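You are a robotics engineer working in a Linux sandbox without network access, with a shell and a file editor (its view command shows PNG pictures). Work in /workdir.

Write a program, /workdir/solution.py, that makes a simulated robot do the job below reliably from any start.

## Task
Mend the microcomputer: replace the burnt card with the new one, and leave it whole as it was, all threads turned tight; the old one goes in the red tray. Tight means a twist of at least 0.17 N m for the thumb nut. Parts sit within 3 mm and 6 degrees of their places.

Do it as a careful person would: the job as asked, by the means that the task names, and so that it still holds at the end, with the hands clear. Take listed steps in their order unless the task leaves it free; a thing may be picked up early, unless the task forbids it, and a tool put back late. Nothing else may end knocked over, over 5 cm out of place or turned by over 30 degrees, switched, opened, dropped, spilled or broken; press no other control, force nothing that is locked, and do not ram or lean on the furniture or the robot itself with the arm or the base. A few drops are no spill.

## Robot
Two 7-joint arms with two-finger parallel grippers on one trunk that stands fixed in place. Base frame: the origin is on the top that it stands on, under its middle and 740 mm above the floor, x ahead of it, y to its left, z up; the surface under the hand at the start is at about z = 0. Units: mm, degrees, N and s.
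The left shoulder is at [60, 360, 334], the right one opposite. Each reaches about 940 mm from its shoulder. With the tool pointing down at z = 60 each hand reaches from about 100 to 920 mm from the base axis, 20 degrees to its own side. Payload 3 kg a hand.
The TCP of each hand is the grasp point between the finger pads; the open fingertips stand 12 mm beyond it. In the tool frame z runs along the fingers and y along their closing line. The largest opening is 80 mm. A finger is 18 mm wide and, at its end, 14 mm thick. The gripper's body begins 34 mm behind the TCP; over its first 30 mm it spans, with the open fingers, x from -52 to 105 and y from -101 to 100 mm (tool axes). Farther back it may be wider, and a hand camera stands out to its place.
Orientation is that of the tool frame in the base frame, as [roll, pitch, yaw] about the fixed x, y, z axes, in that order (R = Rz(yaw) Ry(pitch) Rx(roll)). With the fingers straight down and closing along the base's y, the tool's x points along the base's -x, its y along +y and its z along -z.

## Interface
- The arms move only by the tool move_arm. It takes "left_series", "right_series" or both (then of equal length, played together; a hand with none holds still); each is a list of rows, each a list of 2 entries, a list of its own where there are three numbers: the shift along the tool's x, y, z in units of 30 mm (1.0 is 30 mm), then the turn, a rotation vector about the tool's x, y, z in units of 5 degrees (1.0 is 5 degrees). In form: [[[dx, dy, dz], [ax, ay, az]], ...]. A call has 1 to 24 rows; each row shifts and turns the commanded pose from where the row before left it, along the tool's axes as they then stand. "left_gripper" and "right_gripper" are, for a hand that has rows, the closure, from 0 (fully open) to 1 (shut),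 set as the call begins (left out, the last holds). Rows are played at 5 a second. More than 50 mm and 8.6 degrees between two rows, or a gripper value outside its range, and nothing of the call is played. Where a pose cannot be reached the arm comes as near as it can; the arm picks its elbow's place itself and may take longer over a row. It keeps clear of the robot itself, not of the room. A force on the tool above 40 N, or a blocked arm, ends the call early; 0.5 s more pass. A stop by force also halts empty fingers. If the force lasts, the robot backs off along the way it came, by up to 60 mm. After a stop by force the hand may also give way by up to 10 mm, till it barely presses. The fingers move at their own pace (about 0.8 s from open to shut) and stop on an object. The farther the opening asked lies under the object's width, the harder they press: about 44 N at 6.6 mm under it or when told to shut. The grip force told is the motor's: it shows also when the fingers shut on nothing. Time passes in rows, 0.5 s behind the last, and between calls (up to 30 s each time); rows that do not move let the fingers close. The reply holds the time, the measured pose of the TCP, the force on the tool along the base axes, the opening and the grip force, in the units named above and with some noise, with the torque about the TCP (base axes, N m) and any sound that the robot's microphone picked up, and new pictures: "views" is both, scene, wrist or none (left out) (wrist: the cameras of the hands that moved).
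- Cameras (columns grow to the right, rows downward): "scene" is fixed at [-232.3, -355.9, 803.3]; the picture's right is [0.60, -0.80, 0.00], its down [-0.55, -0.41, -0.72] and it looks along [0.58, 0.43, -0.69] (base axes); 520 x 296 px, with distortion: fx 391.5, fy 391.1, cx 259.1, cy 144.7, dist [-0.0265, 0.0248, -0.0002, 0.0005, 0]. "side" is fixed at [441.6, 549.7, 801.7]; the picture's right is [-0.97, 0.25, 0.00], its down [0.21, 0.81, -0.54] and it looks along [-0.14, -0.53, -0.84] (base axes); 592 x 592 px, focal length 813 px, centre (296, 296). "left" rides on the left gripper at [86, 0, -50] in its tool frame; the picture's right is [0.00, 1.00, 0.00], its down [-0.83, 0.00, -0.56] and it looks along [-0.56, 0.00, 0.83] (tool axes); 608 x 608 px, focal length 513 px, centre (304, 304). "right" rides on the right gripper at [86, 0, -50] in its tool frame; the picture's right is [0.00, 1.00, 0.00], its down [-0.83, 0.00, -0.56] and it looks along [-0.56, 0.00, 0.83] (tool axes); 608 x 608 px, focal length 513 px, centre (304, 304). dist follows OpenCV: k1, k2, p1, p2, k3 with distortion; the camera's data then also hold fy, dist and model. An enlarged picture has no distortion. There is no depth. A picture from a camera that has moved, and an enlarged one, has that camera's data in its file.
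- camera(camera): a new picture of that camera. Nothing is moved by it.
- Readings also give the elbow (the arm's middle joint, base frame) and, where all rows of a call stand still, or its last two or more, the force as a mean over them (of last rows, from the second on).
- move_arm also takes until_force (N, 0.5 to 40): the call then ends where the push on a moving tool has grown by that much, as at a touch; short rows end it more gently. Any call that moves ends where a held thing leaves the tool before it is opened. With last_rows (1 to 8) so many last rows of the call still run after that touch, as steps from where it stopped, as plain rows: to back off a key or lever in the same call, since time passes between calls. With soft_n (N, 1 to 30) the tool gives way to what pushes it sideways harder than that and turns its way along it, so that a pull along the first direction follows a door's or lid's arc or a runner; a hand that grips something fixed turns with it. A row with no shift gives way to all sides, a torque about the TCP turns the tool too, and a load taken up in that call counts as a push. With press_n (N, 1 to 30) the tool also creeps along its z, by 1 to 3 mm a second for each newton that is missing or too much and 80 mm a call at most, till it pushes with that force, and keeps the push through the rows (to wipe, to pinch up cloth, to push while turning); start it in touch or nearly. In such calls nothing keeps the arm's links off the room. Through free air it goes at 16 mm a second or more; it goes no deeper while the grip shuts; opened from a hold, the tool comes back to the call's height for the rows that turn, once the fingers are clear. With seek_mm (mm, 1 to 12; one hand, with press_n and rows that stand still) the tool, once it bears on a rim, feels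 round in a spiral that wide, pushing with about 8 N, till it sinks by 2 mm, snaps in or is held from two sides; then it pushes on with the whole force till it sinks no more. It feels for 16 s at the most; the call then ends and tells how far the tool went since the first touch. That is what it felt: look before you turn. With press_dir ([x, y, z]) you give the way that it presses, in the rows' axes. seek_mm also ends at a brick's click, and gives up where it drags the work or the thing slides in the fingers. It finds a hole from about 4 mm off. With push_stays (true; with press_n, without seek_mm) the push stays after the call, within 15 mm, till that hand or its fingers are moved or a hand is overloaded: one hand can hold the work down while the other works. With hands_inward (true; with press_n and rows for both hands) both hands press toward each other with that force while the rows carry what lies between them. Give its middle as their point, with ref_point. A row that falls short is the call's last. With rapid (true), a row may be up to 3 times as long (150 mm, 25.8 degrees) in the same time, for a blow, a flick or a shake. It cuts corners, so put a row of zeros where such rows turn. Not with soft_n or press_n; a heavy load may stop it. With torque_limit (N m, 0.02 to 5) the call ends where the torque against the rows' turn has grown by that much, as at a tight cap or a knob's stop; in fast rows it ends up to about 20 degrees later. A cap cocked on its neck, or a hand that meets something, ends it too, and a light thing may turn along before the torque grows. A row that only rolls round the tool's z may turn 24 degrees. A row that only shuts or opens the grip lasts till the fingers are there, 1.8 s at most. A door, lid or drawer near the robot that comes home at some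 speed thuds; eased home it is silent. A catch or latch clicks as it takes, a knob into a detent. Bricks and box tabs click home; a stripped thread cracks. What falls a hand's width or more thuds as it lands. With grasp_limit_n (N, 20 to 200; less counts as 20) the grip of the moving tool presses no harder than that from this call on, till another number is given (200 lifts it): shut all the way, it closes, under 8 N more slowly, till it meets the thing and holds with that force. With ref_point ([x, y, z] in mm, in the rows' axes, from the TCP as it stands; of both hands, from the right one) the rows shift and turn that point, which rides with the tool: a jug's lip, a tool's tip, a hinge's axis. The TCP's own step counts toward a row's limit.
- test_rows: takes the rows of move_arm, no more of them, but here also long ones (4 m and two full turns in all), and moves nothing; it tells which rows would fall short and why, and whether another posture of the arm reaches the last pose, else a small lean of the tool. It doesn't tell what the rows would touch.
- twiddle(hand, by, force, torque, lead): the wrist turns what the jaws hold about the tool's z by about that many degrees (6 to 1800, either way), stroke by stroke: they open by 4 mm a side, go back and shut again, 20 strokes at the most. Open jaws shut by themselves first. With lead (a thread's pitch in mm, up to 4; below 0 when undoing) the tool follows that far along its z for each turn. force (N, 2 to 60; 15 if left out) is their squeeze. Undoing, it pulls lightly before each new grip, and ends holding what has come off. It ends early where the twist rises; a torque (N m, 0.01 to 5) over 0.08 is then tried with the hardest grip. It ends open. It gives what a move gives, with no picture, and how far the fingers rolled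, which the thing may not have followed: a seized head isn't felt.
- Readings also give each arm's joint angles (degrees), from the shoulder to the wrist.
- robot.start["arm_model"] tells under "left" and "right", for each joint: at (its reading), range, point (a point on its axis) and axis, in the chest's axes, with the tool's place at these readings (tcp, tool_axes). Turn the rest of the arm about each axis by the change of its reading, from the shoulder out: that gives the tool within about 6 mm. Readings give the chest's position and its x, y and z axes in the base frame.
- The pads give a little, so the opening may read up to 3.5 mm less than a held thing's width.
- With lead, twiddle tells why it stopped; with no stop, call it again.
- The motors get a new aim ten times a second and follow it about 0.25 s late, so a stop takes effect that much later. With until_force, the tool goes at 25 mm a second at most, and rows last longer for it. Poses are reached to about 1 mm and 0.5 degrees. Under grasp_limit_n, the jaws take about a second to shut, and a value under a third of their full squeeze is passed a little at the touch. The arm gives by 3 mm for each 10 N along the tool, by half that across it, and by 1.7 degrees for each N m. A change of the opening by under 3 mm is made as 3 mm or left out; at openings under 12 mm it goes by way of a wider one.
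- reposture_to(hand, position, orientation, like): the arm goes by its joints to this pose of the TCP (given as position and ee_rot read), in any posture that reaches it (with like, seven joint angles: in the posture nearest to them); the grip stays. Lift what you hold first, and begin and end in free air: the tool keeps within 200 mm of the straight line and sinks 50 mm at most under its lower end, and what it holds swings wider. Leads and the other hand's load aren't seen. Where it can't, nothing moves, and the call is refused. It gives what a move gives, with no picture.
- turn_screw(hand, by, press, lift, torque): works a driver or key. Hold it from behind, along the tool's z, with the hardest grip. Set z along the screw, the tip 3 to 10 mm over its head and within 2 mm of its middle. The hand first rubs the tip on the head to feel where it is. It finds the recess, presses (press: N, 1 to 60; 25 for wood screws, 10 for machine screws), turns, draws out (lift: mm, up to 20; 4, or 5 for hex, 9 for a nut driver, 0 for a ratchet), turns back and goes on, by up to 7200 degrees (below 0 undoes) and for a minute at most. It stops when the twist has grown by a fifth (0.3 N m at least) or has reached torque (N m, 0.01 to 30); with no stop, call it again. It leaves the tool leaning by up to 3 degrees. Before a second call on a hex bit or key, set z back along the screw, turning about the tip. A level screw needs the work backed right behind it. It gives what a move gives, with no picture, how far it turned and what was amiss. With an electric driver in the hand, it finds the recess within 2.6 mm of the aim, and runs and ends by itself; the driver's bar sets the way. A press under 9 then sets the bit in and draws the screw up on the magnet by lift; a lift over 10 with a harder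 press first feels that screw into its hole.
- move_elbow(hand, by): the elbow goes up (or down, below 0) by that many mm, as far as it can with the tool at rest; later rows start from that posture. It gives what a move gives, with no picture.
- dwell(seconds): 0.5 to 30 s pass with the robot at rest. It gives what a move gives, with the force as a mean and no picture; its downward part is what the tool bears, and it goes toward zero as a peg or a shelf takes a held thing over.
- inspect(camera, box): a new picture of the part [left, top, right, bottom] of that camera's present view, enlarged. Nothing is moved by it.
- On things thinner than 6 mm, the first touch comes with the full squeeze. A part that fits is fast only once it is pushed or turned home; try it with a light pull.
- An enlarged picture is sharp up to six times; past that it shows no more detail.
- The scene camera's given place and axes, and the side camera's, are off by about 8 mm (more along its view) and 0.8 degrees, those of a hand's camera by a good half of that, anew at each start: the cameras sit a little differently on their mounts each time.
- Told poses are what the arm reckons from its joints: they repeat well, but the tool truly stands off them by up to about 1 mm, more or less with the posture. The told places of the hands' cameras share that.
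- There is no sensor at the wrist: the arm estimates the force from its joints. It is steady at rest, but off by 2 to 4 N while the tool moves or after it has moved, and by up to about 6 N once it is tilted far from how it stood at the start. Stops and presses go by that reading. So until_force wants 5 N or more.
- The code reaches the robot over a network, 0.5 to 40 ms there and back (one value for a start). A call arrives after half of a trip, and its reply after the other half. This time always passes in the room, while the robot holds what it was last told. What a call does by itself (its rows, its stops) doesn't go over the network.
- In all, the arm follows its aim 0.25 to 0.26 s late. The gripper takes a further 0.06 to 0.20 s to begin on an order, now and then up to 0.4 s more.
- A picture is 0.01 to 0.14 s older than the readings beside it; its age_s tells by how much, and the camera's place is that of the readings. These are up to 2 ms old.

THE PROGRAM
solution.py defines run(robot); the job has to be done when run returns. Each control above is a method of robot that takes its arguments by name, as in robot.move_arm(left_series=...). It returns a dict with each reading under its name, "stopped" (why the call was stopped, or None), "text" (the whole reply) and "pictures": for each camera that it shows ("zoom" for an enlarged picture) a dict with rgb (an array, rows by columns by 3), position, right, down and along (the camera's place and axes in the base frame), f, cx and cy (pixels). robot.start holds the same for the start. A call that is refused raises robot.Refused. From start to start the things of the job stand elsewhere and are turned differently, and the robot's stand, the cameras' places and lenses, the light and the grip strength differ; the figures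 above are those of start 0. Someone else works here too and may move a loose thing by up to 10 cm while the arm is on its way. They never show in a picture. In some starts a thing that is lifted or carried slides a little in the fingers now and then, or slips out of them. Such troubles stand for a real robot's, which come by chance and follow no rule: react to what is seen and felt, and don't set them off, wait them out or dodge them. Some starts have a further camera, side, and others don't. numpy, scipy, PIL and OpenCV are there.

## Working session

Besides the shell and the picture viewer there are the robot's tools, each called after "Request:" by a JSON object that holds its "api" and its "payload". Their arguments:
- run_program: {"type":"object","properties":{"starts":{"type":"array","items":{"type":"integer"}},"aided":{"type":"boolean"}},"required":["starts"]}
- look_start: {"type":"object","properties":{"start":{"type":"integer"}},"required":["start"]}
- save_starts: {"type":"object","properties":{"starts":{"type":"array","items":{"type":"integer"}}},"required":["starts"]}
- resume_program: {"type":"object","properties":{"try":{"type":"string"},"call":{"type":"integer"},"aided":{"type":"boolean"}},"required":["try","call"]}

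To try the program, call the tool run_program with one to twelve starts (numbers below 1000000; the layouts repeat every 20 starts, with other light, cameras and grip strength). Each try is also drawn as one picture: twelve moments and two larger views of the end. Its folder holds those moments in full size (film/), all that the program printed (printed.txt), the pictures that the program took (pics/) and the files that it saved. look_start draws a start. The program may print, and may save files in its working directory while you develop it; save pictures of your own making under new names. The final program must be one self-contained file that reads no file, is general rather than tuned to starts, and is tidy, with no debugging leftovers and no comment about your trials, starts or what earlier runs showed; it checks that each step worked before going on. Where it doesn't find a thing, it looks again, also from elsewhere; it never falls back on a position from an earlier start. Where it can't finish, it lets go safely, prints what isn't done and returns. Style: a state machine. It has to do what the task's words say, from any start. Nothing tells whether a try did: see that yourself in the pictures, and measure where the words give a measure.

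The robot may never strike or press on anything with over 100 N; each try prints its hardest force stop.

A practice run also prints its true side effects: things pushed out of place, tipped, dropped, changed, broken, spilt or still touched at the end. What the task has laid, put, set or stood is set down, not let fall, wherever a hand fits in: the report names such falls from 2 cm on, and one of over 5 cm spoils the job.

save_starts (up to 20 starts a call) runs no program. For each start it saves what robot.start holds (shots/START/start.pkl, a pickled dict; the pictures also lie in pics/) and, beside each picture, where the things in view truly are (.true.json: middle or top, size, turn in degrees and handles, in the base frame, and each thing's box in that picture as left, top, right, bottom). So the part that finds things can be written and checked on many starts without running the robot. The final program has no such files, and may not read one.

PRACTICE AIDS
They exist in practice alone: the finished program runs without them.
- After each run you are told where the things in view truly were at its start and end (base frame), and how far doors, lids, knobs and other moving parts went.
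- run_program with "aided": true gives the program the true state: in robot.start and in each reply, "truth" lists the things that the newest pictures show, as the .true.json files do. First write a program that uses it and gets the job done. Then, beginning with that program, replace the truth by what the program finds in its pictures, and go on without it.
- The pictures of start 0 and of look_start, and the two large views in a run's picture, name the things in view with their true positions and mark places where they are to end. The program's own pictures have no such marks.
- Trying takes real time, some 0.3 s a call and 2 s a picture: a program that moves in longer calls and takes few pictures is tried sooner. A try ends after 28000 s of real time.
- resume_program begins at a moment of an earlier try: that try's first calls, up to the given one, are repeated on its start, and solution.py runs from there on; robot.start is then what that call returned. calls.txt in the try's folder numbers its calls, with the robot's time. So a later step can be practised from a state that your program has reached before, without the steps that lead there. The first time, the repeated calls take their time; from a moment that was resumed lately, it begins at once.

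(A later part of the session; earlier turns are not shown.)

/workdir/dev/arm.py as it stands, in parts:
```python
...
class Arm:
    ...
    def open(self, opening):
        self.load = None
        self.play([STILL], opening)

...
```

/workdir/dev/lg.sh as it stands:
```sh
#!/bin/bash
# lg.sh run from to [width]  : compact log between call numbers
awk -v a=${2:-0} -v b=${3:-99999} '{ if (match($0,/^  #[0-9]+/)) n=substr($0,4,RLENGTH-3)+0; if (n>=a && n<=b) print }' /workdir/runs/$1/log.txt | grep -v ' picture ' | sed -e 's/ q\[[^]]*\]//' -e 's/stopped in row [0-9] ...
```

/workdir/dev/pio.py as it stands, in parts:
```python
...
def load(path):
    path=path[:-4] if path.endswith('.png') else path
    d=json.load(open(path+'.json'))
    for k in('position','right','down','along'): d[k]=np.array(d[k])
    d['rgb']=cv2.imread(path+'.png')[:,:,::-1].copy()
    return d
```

View /tmp/m.png

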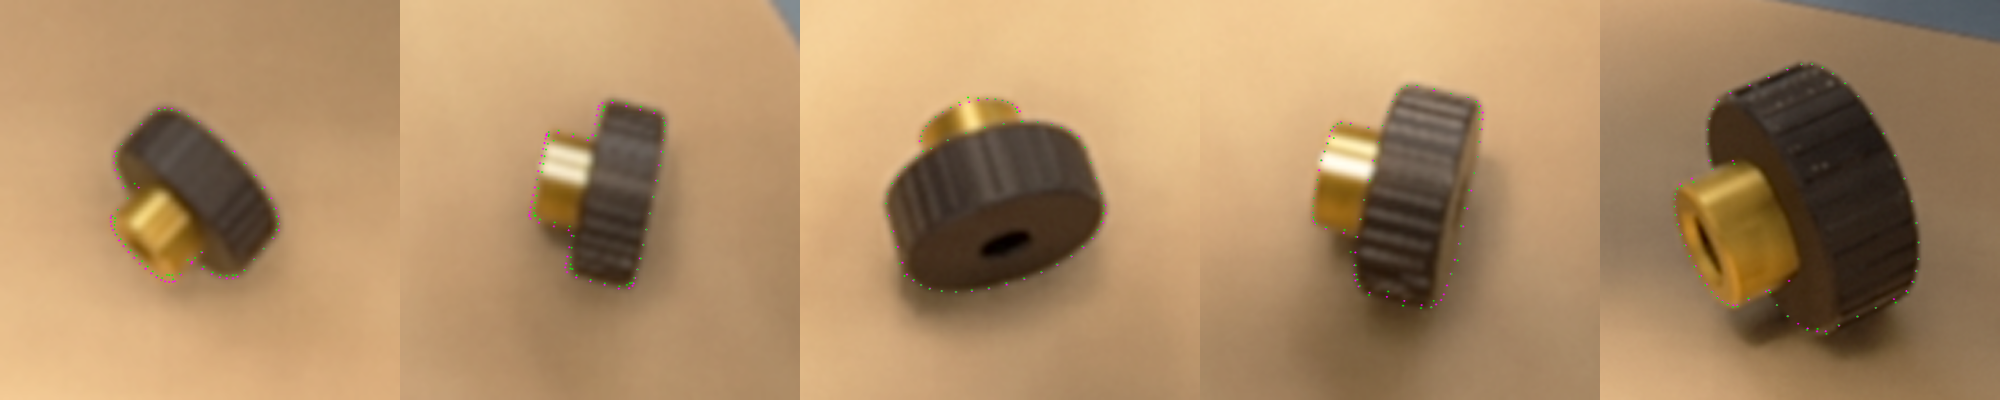

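```bash
cd /workdir/dev && F='TRUE cage\|swing<\|refit cage\|TRUE lid'; ./lg.sh 014_start58 218 232 200 | grep -v "$F"; ./lg.sh 014_start40 253 260 200 | grep -v "$F"; ./lg.sh 014_start58 284 340 260 | grep -v "$F\|grip_on_stud\|open<"
```

```text
#218 t369.1 R shut<grasp<take p[102.3 116.6 77.4] y52.1 F[-1.2, -0.4, -0.1] T0.08 w35.1 
#219 t370.4 R go<take<insert p[102.0 116.5 88.9] y52.1 F[-1.4, -0.3, -1.5] T-0.08 w35.1 
#220 t371.7 R go<rise<travel p[101.6 116.9 187.3] y52.1 F[-1.1, 0.0, -0.8] T-0.06 w34.8 
#221 t373.4 R go<travel<insert p[230.5 103.7 188.3] y90.7 F[-2.1, -0.7, -0.5] T-0.14 w34.8 
#223 t374.9 R go<insert p[229.5 103.2 152.7] y91.1 F[-0.7, -0.7, -0.7] T0.05 w34.8 
refit new card [229.86 101.04 150.33 | 2.78 -0.38 1.70] share 0.45 [0.83]
refit new card [229.45 102.77 145.23 | -0.04 -0.73 1.01] share 0.86 [0.86]
hold [0.42 0.15 7.47 | -179.94 0.03 -89.91]
TRUE new card [229.9 102.8 110.2] err [-0.1 -0.2 -0.8] yaw 1.0/-89.0 tilt 0.7/1
#226 t375.9 R go<insert p[229.2 103.6 149.4] y90.6 F[-0.3, -0.1, -0.3] T0.04 w34.8 
#227 t381.3 R feel<insert p[229.2 103.4 108.8] y90.7 F[-1.1, 0.5, 1.0] T-0.22 w34.8 TOUCH
STATE press the new card home call 227
#228 t383.8 R seat p[229.4 103.8 107.4] y90.7 F[-2.9, -8.9, 27.6] T-0.11 w34.8 heard: snap
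#229 t385.3 R feel<seat p[229.4 103.7 107.3] y90.7 F[0.0, -1.1, 8.1] T-0.13 w34.8 
TRUE new card [229.2 103.3  64.8] err [ 0.2  0.3 -1.2] yaw 0.6/-89.0 tilt 0.1/0
#230 t386.7 R open<release<seat p[229.3 103.6 107.2] y90.7 F[-1.5, 0.8, 0.0] T-0.19 w51.8 
#231 t387.8 R go<release<seat p[228.9 103.1 150.2] y90.7 F[-1.6, -0.1, -1.8] T0.03 w51.8 
seated [0.03 -0.35 0.21 | -0 -0.08 0] 0.9838709677419355
TRUE new card [229.5 102.9  65.8] err [ 0.5 -0.1 -0.2] yaw 0.6/-89.0 tilt 0.1/0
STATE put the lid on call 232
grip left 0.1 [481.01 518.46 17.87 | -179.96 0.11 149.75]
#254 t388.9 R go<insert p[279.9 2.5 145.3] y89.9 F[-1.0, 0.6, 1.0] T0.14 w35.0 
#255 t393.8 R feel<insert p[280.1 3.2 105.0] y89.9 F[-0.4, 0.7, 2.5] T0.05 w35.0 TOUCH
STATE press the new card home call 255
#256 t396.4 R seat p[280.1 3.4 103.8] y90.0 F[-7.2, -4.7, 29.2] T0.08 w35.0 heard: snap
#257 t397.9 R feel<seat p[279.9 3.2 103.8] y90.1 F[-3.8, 2.1, 4.2] T0.05 w35.0 
TRUE new card [280.7   4.5  64.9] err [ 0.7  0.5 -1.1] yaw 0.7/-90.0 tilt 0.3/0
#258 t399.2 R open<release<seat p[279.9 3.2 103.7] y90.1 F[-0.8, 0.5, 1.2] T0.04 w52.1 
#259 t400.3 R go<release<seat p[280.2 2.2 147.5] y90.1 F[0.6, 0.5, -0.9] T-0.02 w52.1 
seated [0 -0.55 0.64 | 0 -0.13 -0] 0.9838709677419355
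TRUE new card [280.8   3.3  66.2] err [ 0.8 -0.7  0.2] yaw 0.5/-90.0 tilt 0.1/0
STATE put the lid on call 260
grip left 5.1 [72.59 -127.74 17.73 | 179.95 -0.01 -60.31]
refit right thumb nut [231.24 16.81 154.93 | -0.44 0.12 -121.18] share 0.95 [0.59]
hold [0.51 0.55 -2.23 | 179.62 -0.04 -148.02]
TRUE right thumb nut [231.2  16.9 146.4] err [ 0.2 -0.1 -0.6] yaw -121.2/-134.0 tilt 0.5/0
#285 t472.9 L go<start_nut p[229.5 16.8 134.4] y-89.7 F[1.6, -1.1, -0.4] T-0.03 w22.6 
#286 t475.4 L feel<start_nut p[229.5 16.5 125.7] y-89.7 F[1.8, 0.1, -0.9] T-0.04 w22.6 TOUCH
#287 t478.9 L start_nut p[230.4 17.5 123.1] y31.1 F[-0.2, 3.8, 4.8] T-0.22 w24.1 
#288 t484.2 L start_nut p[228.8 16.9 122.7] y-166.1 F[-3.8, -0.7, 7.1] T-0.1 w24.1 
#289 t486.7 L start_nut p[229.2 18.1 122.6] y-248.7 F[-2.3, 1.6, 5.7] T0.05 w24.1 
#290 t488.2 L feel<start_nut p[229.3 18.1 122.6] y-248.6 F[2.8, -1.4, -0.1] T0.06 w24.1 TOUCH
TRUE right thumb nut [230.2  17.1 116.3] err [ 0.2  0.1 -2.7] yaw 0.5/-54.0 tilt 0.0/0
STATE tighten the right nut call 291
#295 t496.9 L roll_to<tighten p[229.7 17.2 122.8] y-249.1 F[-1.0, 5.0, 1.2] T-0.1 w22.6 
height [230.25 16.74 126.52 | 0 0 0.48] 0.8
TRUE right thumb nut [230.2  16.7 118. ] err [ 0.2 -0.3  0. ] yaw 0.5/23.0 tilt 0.0/0
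#301 t506.6 L roll_to<tighten p[229.5 17.1 123.8] y-248.6 F[2.8, -0.6, -1.2] T-0.09 w23.3 
height [230.06 16.93 125.93 | 0 0 0.48] 0.82
TRUE right thumb nut [230.1  16.9 117.4] err [ 0.1 -0.1 -0.6] yaw 0.5/104.0 tilt 0.0/0
#307 t516.8 L roll_to<tighten p[229.7 17.1 123.3] y-248.8 F[0.4, 2.6, -1.0] T-0.03 w24.1 
height [229.98 16.64 125.04 | 0 0 0.48] 0.77
TRUE right thumb nut [230.   16.6 116.5] err [-0.  -0.4 -0.5] yaw 0.5/-175.0 tilt 0.0/0
#313 t526.1 L roll_to<tighten p[230.0 18.1 122.5] y-248.9 F[1.4, 3.4, -1.1] T-0.16 w24.1 
height [230.68 16.65 124.26 | 0 0 0.48] 0.86
TRUE right thumb nut [230.7  16.6 115.8] err [ 0.7 -0.4 -0.2] yaw 0.5/-95.0 tilt 0.0/0
#319 t534.8 L roll_to<tighten p[230.3 16.4 120.9] y-248.8 F[3.8, -3.4, 0.1] T0.03 w23.7 
height [230.19 16.61 123.53 | 0 0 0.48] 0.77
TRUE right thumb nut [230.2  16.6 115. ] err [ 0.2 -0.4  0. ] yaw 0.5/-16.0 tilt 0.0/0
#325 t544.6 L roll_to<tighten p[230.0 17.5 120.6] y-248.5 F[2.7, -1.0, -4.5] T-0.09 w22.6 
height [230.65 16.56 122.48 | 0 0 0.48] 0.8
TRUE right thumb nut [230.6  16.6 114. ] err [ 0.6 -0.4 -1. ] yaw 0.5/67.0 tilt 0.0/0
#331 t554.2 L roll_to<tighten p[230.1 16.8 119.8] y-212.1 F[1.5, 1.0, -0.3] T-0.07 w22.9 TORQUE
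height [230.68 16.51 121.93 | 0 0 0.48] 0.86
TRUE right thumb nut [230.7  16.5 113.4] err [ 0.7 -0.5 -0.6] yaw 0.5/-167.0 tilt 0.0/0
#337 t599.1 L tighten p[229.7 17.3 120.1] y-91.3 F[0.0, -0.5, -0.5] T0.01 w38.5 fingers rolled: 145.0 | strokes: 6 | stopped: the twist at the wrist rose to the torque asked for
height [230.05 15.46 122.14 | 0 0 0.48] 0.82
TRUE right thumb nut [230.1  15.5 113.6] err [ 1.1 -0.5 -0.4] yaw 0.5/-175.0 tilt 0.0/0
#339 t600.2 L go<tighten p[228.5 16.6 150.3] y-91.3 F[1.1, 1.1, -0.7] T0.02 w38.5 
STATE start the left nut call 340
grip right 2.2 [334.07 230.69 14.93 | 180 0 180]
TRUE left thumb nut [334.  230.6   8.1] err [ 0.  -0.4 -0.9] yaw 103.0/90.0 tilt 1.1/0
```

```bash
cd /workdir/dev && grep -E '#(183|189|190|191|192|193|206) ' ../runs/014_start41/log.txt | cut -c1-420; python - <<'EOF'
import pickle
s=pickle.load(open('/workdir/shots/0/start.pkl','rb'))
print(s['arm_model']['left']['range'])
EOF
grep -h -m3 -A3 -i 'test_rows' ../runs/*/log.txt | head -20; grep -l test_rows e*.py; ./lg.sh 014_start46 295 312 330 | grep -v 'TRUE\|refit'
```

```text
  #183 t317.2 L go<travel<views_of p[115.0 -147.8 202.3] y-89.8 F[-0.6, -0.7, -1.5] T0.08 w35.0 q[77, 4, 6, 133, 0, 41, -5] 
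  #189 t323.5 L go<rise<travel p[111.0 -149.5 350.0] y-30.0 F[0.5, -1.6, -1.0] T-0.08 w35.0 q[78, -7, 5, 124, 0, 62, 53] 
  #190 t328.9 L go<travel<scrap p[113.4 -153.5 349.3] y-204.5 F[0.1, -0.4, -1.6] T0.08 w35.0 q[90, -10, -1, 130, -25, 52, -100] 
  #191 t331.2 L go<travel<scrap p[115.1 -155.3 349.3] y-269.7 F[0.4, -1.2, -0.5] T0.1 w35.0 q[105, -18, -22, 145, -8, 21, -180] 
  #192 t336.5 L feel<descend<travel p[115.2 -154.7 230.3] y-270.2 F[-0.1, -0.6, -2.2] T0.12 w35.0 q[120, -2, -34, 150, 16, 1, -201] 
  #193 t338.5 L feel<descend<travel p[114.9 -155.2 220.4] y-270.2 F[1.8, -0.7, 0.2] T0.05 w35.0 q[163, -3, -79, 151, 5, 0, -192] left hand out of reach, approached as far as the arm can: row 3 (row 3: joint 1 at its end (1 is at the shoulder); short by 5.0 mm and 0.0 degrees)
  #206 t373.9 L go<travel<scrap p[114.6 -154.6 221.0] y-270.2 F[0.7, -1.8, -0.3] T0.12 w35.0 q[155, -2, -69, 151, 12, 0, -198] left hand out of reach, approached as far as the arm can: row 2 (row 2: the arm would meet the robot's body; short by 6.0 mm and 0.0 degrees)
[[-164.0, 164.0], [-99.0, 99.0], [-164.0, 164.0], [6.0, 174.0], [-164.0, 164.0], [-33.0, 179.0], [-209.0, 119.0]]
e8.py
STATE start the right nut call 295
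grip left 1.7 [144.62 -93.63 14.10 | 180 0 -30]
#296 t440.1 L go<travel<take p[145.2 -94.3 152.7] y-210.0 F[-2.1, -0.5, 0.0] T-0.26 w36.7 
#297 t441.2 L go<travel<take p[144.6 -93.7 59.3] y-210.0 F[0.4, 0.1, -0.3] T0.05 w36.7 
#299 t441.9 L go<grasp<take p[145.1 -93.0 51.0] y-209.8 F[-0.9, 0.5, 0.6] T0.05 w36.7 
#300 t443.8 L feel<descend<grasp p[144.0 -94.7 21.0] y-209.9 F[-1.8, 1.2, 0.3] T-0.14 w36.7 
#301 t445.4 L feel<grasp<take p[145.4 -94.4 14.1] y-209.9 F[-1.3, 1.9, 1.2] T-0.02 w36.7 
#302 t446.7 L shut<grasp<take p[145.4 -94.4 14.3] y-209.9 F[-1.6, 1.5, 1.3] T-0.01 w24.1 
#303 t448.0 L go<take<start_nut p[145.4 -94.1 26.5] y-209.9 F[-0.2, -0.1, -0.6] T-0.08 w24.1 
#304 t449.5 L go<rise<travel p[144.5 -94.4 140.7] y-209.9 F[-2.9, 0.1, -1.0] T-0.11 w24.1 
#305 t452.8 L go<travel<see_cage p[281.2 -95.8 152.0] y-100.6 F[-2.5, 2.1, -1.2] T0.1 w24.1 
hold [-1.01 0.62 8.48 | -0.01 -0.56 -29.92]
#308 t455.2 L go<start_nut p[281.2 -95.6 122.5] y-100.9 F[-7.2, 7.7, 25.9] T-0.08 w24.5 
TROUBLE start the right nut the left hand did not get where it was sent
#309 t457.5 L feel<back_off p[281.4 -94.6 157.0] y-100.4 F[-1.1, -1.6, -1.2] T-0.1 w24.5 
STATE start the right nut call 309
#310 t458.2 L go<travel<see_cage p[281.9 -95.9 152.4] y-100.4 F[-0.1, -1.3, 0.4] T-0.02 w24.5 
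hold [-0.94 0.60 6.03 | 1.16 -2.01 -29.93]
```

```bash
cd /workdir/dev && ./py <<'EOF'
ok=[];bad=[]
for f in glob.glob('/workdir/runs/*/log.txt'):
    for l in open(f):
        m=re.search(r' q\[([-\d, ]+)\]',l)
        if m:
            q=eval(m.group(1)); (bad if 'out of reach' in l else ok).append(q)
            if 'out of reach' in l and '014_start41' not in f: print(f[14:28],l[:60],q,l.split('row')[-1][:90].strip())
ok=np.array(ok); print(len(ok),ok.min(0),ok.max(0)); print(ok[np.argsort(-ok[:,3])[:200:20]]); print(ok[np.argsort(ok[:,5])[:30:3]])
EOF
grep -n -B2 -A6 test_rows e8.py | head -40
```

```text
007_start14/lo   #163 t230.4 R go<travel<put p[270.1 340.4 245.6] y90.0 F[0 (-67, -56, 117, 73, 49, 77, -38) 2: the arm would meet the other arm; short by 9.0 mm and 0.0 degrees)
013_start4/log   #28 t35.2 L steps<all<guarded p[278.9 -80.3 120.3] y38.4 F (-18, 83, 87, 132, -87, 84, -208) 1: joint 7 at its end (1 is at the shoulder); short by 0.0 mm and 3.0 degrees)
013_start4/log   #36 t45.4 L roll<steps<all<guarded p[279.3 -80.0 119.6] y- (139, 45, -73, 133, 62, 51, 118) 2: the arm would meet the robot's body; short by 0.0 mm and 15.0 degrees)
013_start4/log   #40 t47.3 L roll<steps<all<guarded p[279.4 -80.1 119.7] y- (139, 45, -73, 133, 61, 51, 118) 1: the arm would meet the robot's body; short by 0.0 mm and 16.0 degrees)
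013_start4/log   #43 t49.1 L roll<steps<all<guarded p[279.4 -80.1 119.7] y- (139, 45, -73, 133, 61, 50, 118) 1: the arm would meet the robot's body; short by 0.0 mm and 16.0 degrees)
013_start4/log   #47 t51.0 L roll<steps<all<guarded p[279.4 -80.1 119.7] y- (139, 45, -73, 133, 61, 51, 119) 1: the arm would meet the robot's body; short by 0.0 mm and 16.0 degrees)
013_start4/log   #50 t52.9 L roll<steps<all<guarded p[279.4 -80.1 119.7] y- (139, 45, -73, 133, 61, 51, 118) 1: the arm would meet the robot's body; short by 0.0 mm and 16.0 degrees)
013_start4/log   #54 t54.8 L roll<steps<all<guarded p[279.4 -80.1 119.7] y- (139, 45, -73, 133, 61, 51, 118) 1: the arm would meet the robot's body; short by 0.0 mm and 16.0 degrees)
013_start4/log   #57 t56.6 L roll<steps<all<guarded p[279.4 -80.1 119.7] y- (139, 45, -73, 133, 61, 51, 118) 1: the arm would meet the robot's body; short by 0.0 mm and 16.0 degrees)
013_start4/log   #61 t58.5 L roll<steps<all<guarded p[279.4 -80.1 119.7] y- (139, 46, -73, 133, 61, 51, 118) 1: the arm would meet the robot's body; short by 0.0 mm and 16.0 degrees)
013_start4/log   #64 t60.3 L roll<steps<all<guarded p[279.4 -80.1 119.7] y- (139, 45, -73, 133, 61, 51, 118) 1: the arm would meet the robot's body; short by 0.0 mm and 16.0 degrees)
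013_start4/log   #68 t62.2 L roll<steps<all<guarded p[279.4 -80.1 119.7] y- (139, 46, -74, 133, 62, 51, 118) 1: the arm would meet the robot's body; short by 0.0 mm and 16.0 degrees)
013_start4/log   #71 t64.1 L roll<steps<all<guarded p[279.4 -80.1 119.7] y- (139, 45, -73, 133, 61, 51, 118) 1: the arm would meet the robot's body; short by 0.0 mm and 16.0 degrees)
013_start4/log   #75 t66.0 L roll<steps<all<guarded p[279.4 -80.1 119.7] y- (139, 45, -73, 133, 61, 51, 119) 1: the arm would meet the robot's body; short by 0.0 mm and 16.0 degrees)
013_start4/log   #78 t67.8 L roll<steps<all<guarded p[279.4 -80.1 119.7] y- (139, 46, -73, 133, 62, 51, 118) 1: the arm would meet the robot's body; short by 0.0 mm and 16.0 degrees)
013_start4/log   #82 t69.7 L roll<steps<all<guarded p[279.4 -80.1 119.7] y- (139, 45, -73, 133, 61, 51, 119) 1: the arm would meet the robot's body; short by 0.0 mm and 16.0 degrees)
013_start4/log   #85 t71.5 L roll<steps<all<guarded p[279.4 -80.2 119.7] y- (139, 46, -74, 133, 62, 51, 118) 1: the arm would meet the robot's body; short by 0.0 mm and 16.0 degrees)
013_start4/log   #89 t73.4 L roll<steps<all<guarded p[279.4 -80.1 119.7] y- (139, 45, -73, 133, 61, 51, 118) 1: the arm would meet the robot's body; short by 0.0 mm and 17.0 degrees)
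013_start4/log   #92 t75.2 L roll<steps<all<guarded p[279.4 -80.2 119.7] y- (139, 46, -74, 133, 62, 51, 118) 1: the arm would meet the robot's body; short by 0.0 mm and 16.0 degrees)
013_start4/log   #96 t77.1 L roll<steps<all<guarded p[279.4 -80.2 119.7] y- (139, 46, -73, 133, 62, 51, 118) 1: the arm would meet the robot's body; short by 0.0 mm and 16.0 degrees)
013_start4/log   #99 t79.0 L roll<steps<all<guarded p[279.4 -80.2 119.7] y- (139, 45, -73, 133, 61, 51, 118) 1: the arm would meet the robot's body; short by 0.0 mm and 16.0 degrees)
013_start4/log   #103 t80.8 L roll<steps<all<guarded p[279.4 -80.2 119.7] y (139, 46, -74, 133, 62, 51, 118) 1: the arm would meet the robot's body; short by 0.0 mm and 16.0 degrees)
013_start4/log   #106 t82.7 L roll<steps<all<guarded p[279.4 -80.2 119.7] y (139, 45, -73, 133, 62, 51, 118) 1: the arm would meet the robot's body; short by 0.0 mm and 16.0 degrees)
013_start4/log   #110 t84.6 L roll<steps<all<guarded p[279.4 -80.2 119.7] y (139, 46, -74, 133, 62, 52, 118) 1: the arm would meet the robot's body; short by 0.0 mm and 17.0 degrees)
013_start4/log   #113 t86.4 L roll<steps<all<guarded p[279.4 -80.2 119.7] y (139, 46, -74, 133, 62, 51, 117) 1: the arm would meet the robot's body; short by 0.0 mm and 16.0 degrees)
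013_start4/log   #117 t88.3 L roll<steps<all<guarded p[279.4 -80.2 119.7] y (139, 45, -73, 133, 62, 51, 118) 1: the arm would meet the robot's body; short by 0.0 mm and 16.0 degrees)
013_start4/log   #123 t92.6 L roll<steps<all<guarded p[279.4 -80.2 119.6] y (139, 45, -73, 133, 62, 51, 118) 1: the arm would meet the robot's body; short by 0.0 mm and 22.0 degrees)
013_start4/log   #125 t93.4 L steps<all<guarded p[279.4 -80.2 119.6] y-263. (139, 45, -73, 133, 62, 51, 118) 1: the arm would meet the robot's body; short by 0.0 mm and 3.0 degrees)
013_start4/log   #126 t94.1 L roll<steps<all<guarded p[279.4 -80.2 119.6] y (139, 45, -73, 133, 62, 51, 118) 1: the arm would meet the robot's body; short by 0.0 mm and 22.0 degrees)
013_start4/log   #128 t94.8 L steps<all<guarded p[279.4 -80.2 119.6] y-263. (139, 45, -73, 133, 62, 51, 118) 1: the arm would meet the robot's body; short by 0.0 mm and 3.0 degrees)
013_start4/log   #130 t95.6 L roll<steps<all<guarded p[279.4 -80.2 119.6] y (139, 45, -73, 133, 62, 51, 118) 1: the arm would meet the robot's body; short by 0.0 mm and 22.0 degrees)
013_start4/log   #132 t96.3 L steps<all<guarded p[279.4 -80.2 119.6] y-263. (139, 45, -73, 133, 62, 51, 118) 1: the arm would meet the robot's body; short by 0.0 mm and 3.0 degrees)
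013_start4/log   #133 t97.0 L roll<steps<all<guarded p[279.4 -80.2 119.6] y (139, 45, -73, 133, 62, 51, 118) 1: the arm would meet the robot's body; short by 0.0 mm and 22.0 degrees)
013_start4/log   #135 t97.7 L steps<all<guarded p[279.4 -80.2 119.6] y-263. (139, 45, -73, 133, 62, 51, 118) 1: the arm would meet the robot's body; short by 0.0 mm and 3.0 degrees)
013_start4/log   #136 t98.5 L roll<steps<all<guarded p[279.4 -80.2 119.6] y (139, 45, -73, 133, 62, 51, 118) 1: the arm would meet the robot's body; short by 0.0 mm and 22.0 degrees)
013_start4/log   #138 t99.2 L steps<all<guarded p[279.4 -80.2 119.6] y-263. (139, 45, -73, 133, 62, 51, 118) 1: the arm would meet the robot's body; short by 0.0 mm and 3.0 degrees)
013_start4/log   #140 t99.9 L roll<steps<all<guarded p[279.4 -80.2 119.6] y (139, 45, -73, 133, 62, 51, 118) 1: the arm would meet the robot's body; short by 0.0 mm and 22.0 degrees)
013_start4/log   #142 t100.7 L steps<all<guarded p[279.4 -80.2 119.6] y-263 (139, 45, -73, 133, 62, 51, 118) 1: the arm would meet the robot's body; short by 0.0 mm and 3.0 degrees)
013_start4/log   #143 t101.4 L roll<steps<all<guarded p[279.4 -80.2 119.6]  (139, 45, -73, 133, 62, 51, 118) 1: the arm would meet the robot's body; short by 0.0 mm and 22.0 degrees)
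013_start4/log   #145 t102.1 L steps<all<guarded p[279.4 -80.2 119.6] y-263 (139, 45, -73, 133, 62, 51, 118) 1: the arm would meet the robot's body; short by 0.0 mm and 3.0 degrees)
013_start4/log   #146 t102.8 L roll<steps<all<guarded p[279.4 -80.2 119.6]  (139, 45, -73, 133, 62, 51, 118) 1: the arm would meet the robot's body; short by 0.0 mm and 22.0 degrees)
013_start4/log   #148 t103.6 L steps<all<guarded p[279.4 -80.2 119.6] y-263 (139, 45, -73, 133, 62, 51, 118) 1: the arm would meet the robot's body; short by 0.0 mm and 3.0 degrees)
013_start4/log   #150 t104.3 L roll<steps<all<guarded p[279.4 -80.2 119.6]  (139, 45, -73, 133, 62, 51, 118) 1: the arm would meet the robot's body; short by 0.0 mm and 22.0 degrees)
013_start4/log   #153 t106.0 L go<rise<all<guarded p[279.3 -80.1 122.4] y-2 (139, 45, -74, 133, 61, 51, 118) 1: the arm would meet the robot's body; short by 38.0 mm and 0.0 degrees)
013_start3/log   #20 t24.0 L roll<all<guarded p[228.0 -80.2 118.0] y51.6 F[ (1, 25, 63, 140, -42, 35, -209) 4 (left hand): the force on the tool passed its limit at 40 N (the readings are from afte
013_start3/log   #32 t155.4 L roll<steps<all<guarded p[222.7 -77.9 118.1] y (137, 23, -63, 141, 39, 34, 119) 4 (left hand): the force on the tool passed its limit at 40 N (the readings are from afte
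013_start3/log   #36 t157.5 L roll<steps<all<guarded p[223.1 -77.5 118.0] y (149, 43, -75, 138, 61, 48, 118) 1: the arm would meet the robot's body; short by 0.0 mm and 12.0 degrees) | stops so far:
013_start3/log   #39 t159.4 L roll<steps<all<guarded p[222.9 -77.5 117.9] y (149, 44, -75, 138, 62, 49, 118) 1: the arm would meet the robot's body; short by 0.0 mm and 22.0 degrees) | stops so far:
013_start3/log   #41 t160.2 L steps<all<guarded p[222.8 -77.5 117.9] y-269. (149, 44, -75, 138, 62, 49, 118) 1: the arm would meet the robot's body; short by 0.0 mm and 3.0 degrees) | stops so far:
013_start3/log   #42 t161.0 L roll<steps<all<guarded p[222.9 -77.5 117.9] y (149, 44, -75, 138, 62, 49, 118) 1: the arm would meet the robot's body; short by 0.0 mm and 22.0 degrees) | stops so far:
013_start3/log   #44 t161.8 L steps<all<guarded p[222.8 -77.5 117.9] y-269. (149, 44, -75, 138, 62, 49, 118) 1: the arm would meet the robot's body; short by 0.0 mm and 3.0 degrees) | stops so far:
013_start3/log   #46 t162.6 L roll<steps<all<guarded p[222.9 -77.5 117.9] y (149, 44, -75, 138, 62, 49, 118) 1: the arm would meet the robot's body; short by 0.0 mm and 22.0 degrees) | stops so far:
013_start3/log   #48 t163.4 L steps<all<guarded p[222.8 -77.5 117.9] y-269. (149, 44, -75, 138, 62, 49, 118) 1: the arm would meet the robot's body; short by 0.0 mm and 3.0 degrees) | stops so far:
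013_start3/log   #49 t164.1 L roll<steps<all<guarded p[222.8 -77.5 117.9] y (149, 44, -75, 138, 62, 49, 118) 1: the arm would meet the robot's body; short by 0.0 mm and 22.0 degrees) | stops so far:
013_start3/log   #51 t164.9 L steps<all<guarded p[222.9 -77.5 117.9] y-269. (149, 44, -75, 138, 62, 49, 118) 1: the arm would meet the robot's body; short by 0.0 mm and 3.0 degrees) | stops so far:
013_start3/log   #52 t165.7 L roll<steps<all<guarded p[222.9 -77.5 117.9] y (149, 44, -75, 138, 62, 49, 118) 1: the arm would meet the robot's body; short by 0.0 mm and 22.0 degrees) | stops so far:
013_start3/log   #54 t166.4 L steps<all<guarded p[222.8 -77.5 117.9] y-269. (149, 44, -75, 138, 62, 49, 118) 1: the arm would meet the robot's body; short by 0.0 mm and 3.0 degrees) | stops so far:
013_start3/log   #56 t167.2 L roll<steps<all<guarded p[222.9 -77.5 117.9] y (149, 44, -75, 138, 62, 49, 118) 1: the arm would meet the robot's body; short by 0.0 mm and 22.0 degrees) | stops so far:
013_start3/log   #59 t169.2 L go<rise<all<guarded p[224.1 -76.8 119.7] y-26 (150, 44, -76, 138, 62, 49, 118) 1: the arm would meet the robot's body; short by 38.0 mm and 0.0 degrees) | stops so far:
014_start40/lo   #407 t623.1 R go<travel<views_of p[47.0 175.6 349.6] y138. (55, -3, 35, 119, 1, 63, -48) 5: the arm would meet the other arm; short by 4.0 mm and 0.0 degrees)
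009_start29/lo   #147 t226.3 R go<rise<stand_by<use p[299.2 304.7 221.3] y9 (57, 34, 15, 86, -10, 60, -14) 5: the arm would meet the other arm; short by 37.0 mm and 0.0 degrees)
010_start20/lo   #204 t288.0 L go<rest<guarded p[250.7 -189.3 203.5] y-124. (51, 25, 27, 104, -29, 72, -32) 8: the arm would meet the other arm; short by 4.0 mm and 4.0 degrees)
007_start6/log   #160 t231.2 R go<travel<put p[270.0 340.1 249.7] y89.9 F[- (-67, -56, 116, 73, 49, 79, -38) 2: the arm would meet the other arm; short by 14.0 mm and 0.0 degrees)
014_start58/lo   #399 t684.0 R go<travel<views_of p[211.6 200.5 350.1] y29. (33, 6, 42, 109, -4, 65, 48) 6: the arm would meet the other arm; short by 21.0 mm and 0.0 degrees)
014_start58/lo   #400 t685.0 R go<travel<park p[211.8 200.4 350.2] y29.9 F[ (33, 6, 42, 109, -4, 65, 48) 1: the arm would meet the other arm; short by 23.0 mm and 1.0 degrees)
3055 [ -86  -54  -79   56 -136  -10 -208] [163  78 148 172  82 111 118]
[[  74  -21  -22  172  -17   28  -22]
 [ -13   -4   21  171    7   12  -19]
 [  50  -23    8  169    5   34  -35]
 [  65   -7    3  168    0   18  -21]
 [  68  -10    1  167    0   22  -20]
 [  71  -26   -3  166   -2   39  -19]
 [  51  -30   20  165   14   44   58]
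 [  56  -37    1  163    1   53  -32]
 [  80  -29  -33  162  -22   45 -113]
 [  45   -2   18  159    1   22 -185]]
[[  60   37   -5  118  -60  -10 -130]
 [   5   18   -5  166  -18   -5    0]
 [   8   17    0  165    5   -3  -86]
 [  46   30   10  122  -57   -3 -137]
 [   7   16    1  165    5   -1  -86]
 [  52   18    5  132 -124    0  -58]
 [ 163   -3  -79  151    8    0 -194]
 [  55   17    2  132 -122    0  -60]
 [   9    9    0  166    4    3  -85]
 [  47   24   11  129 -134    4  -49]]
104-        p = t + d * (35 - 71.4 * np.sin(np.radians(th)))
105-        goal = hand_pose(*p, 4 + 71.4 * np.cos(np.radians(th)), Y, th)
106:        note(self.robot.test_rows(left_series=L.rows_to(raised(goal, 100), 1000))['text'])
107-        L.go(raised(goal, 110)); L.go(raised(goal, 8), 15); L.look()
108-        L.feel(raised(goal, -4), 5, 1); L.look(); true('burnt card')
109-        L.open(50); L.look(); true('burnt card', 'red tray')
110-        L.go(raised(L.T, 110), 20); L.look(); true('burnt card', 'red tray')
111-        L.go(hand_pose(t[0], t[1] + 60, 220, -90)); L.look()
112-        self.use(R)
```

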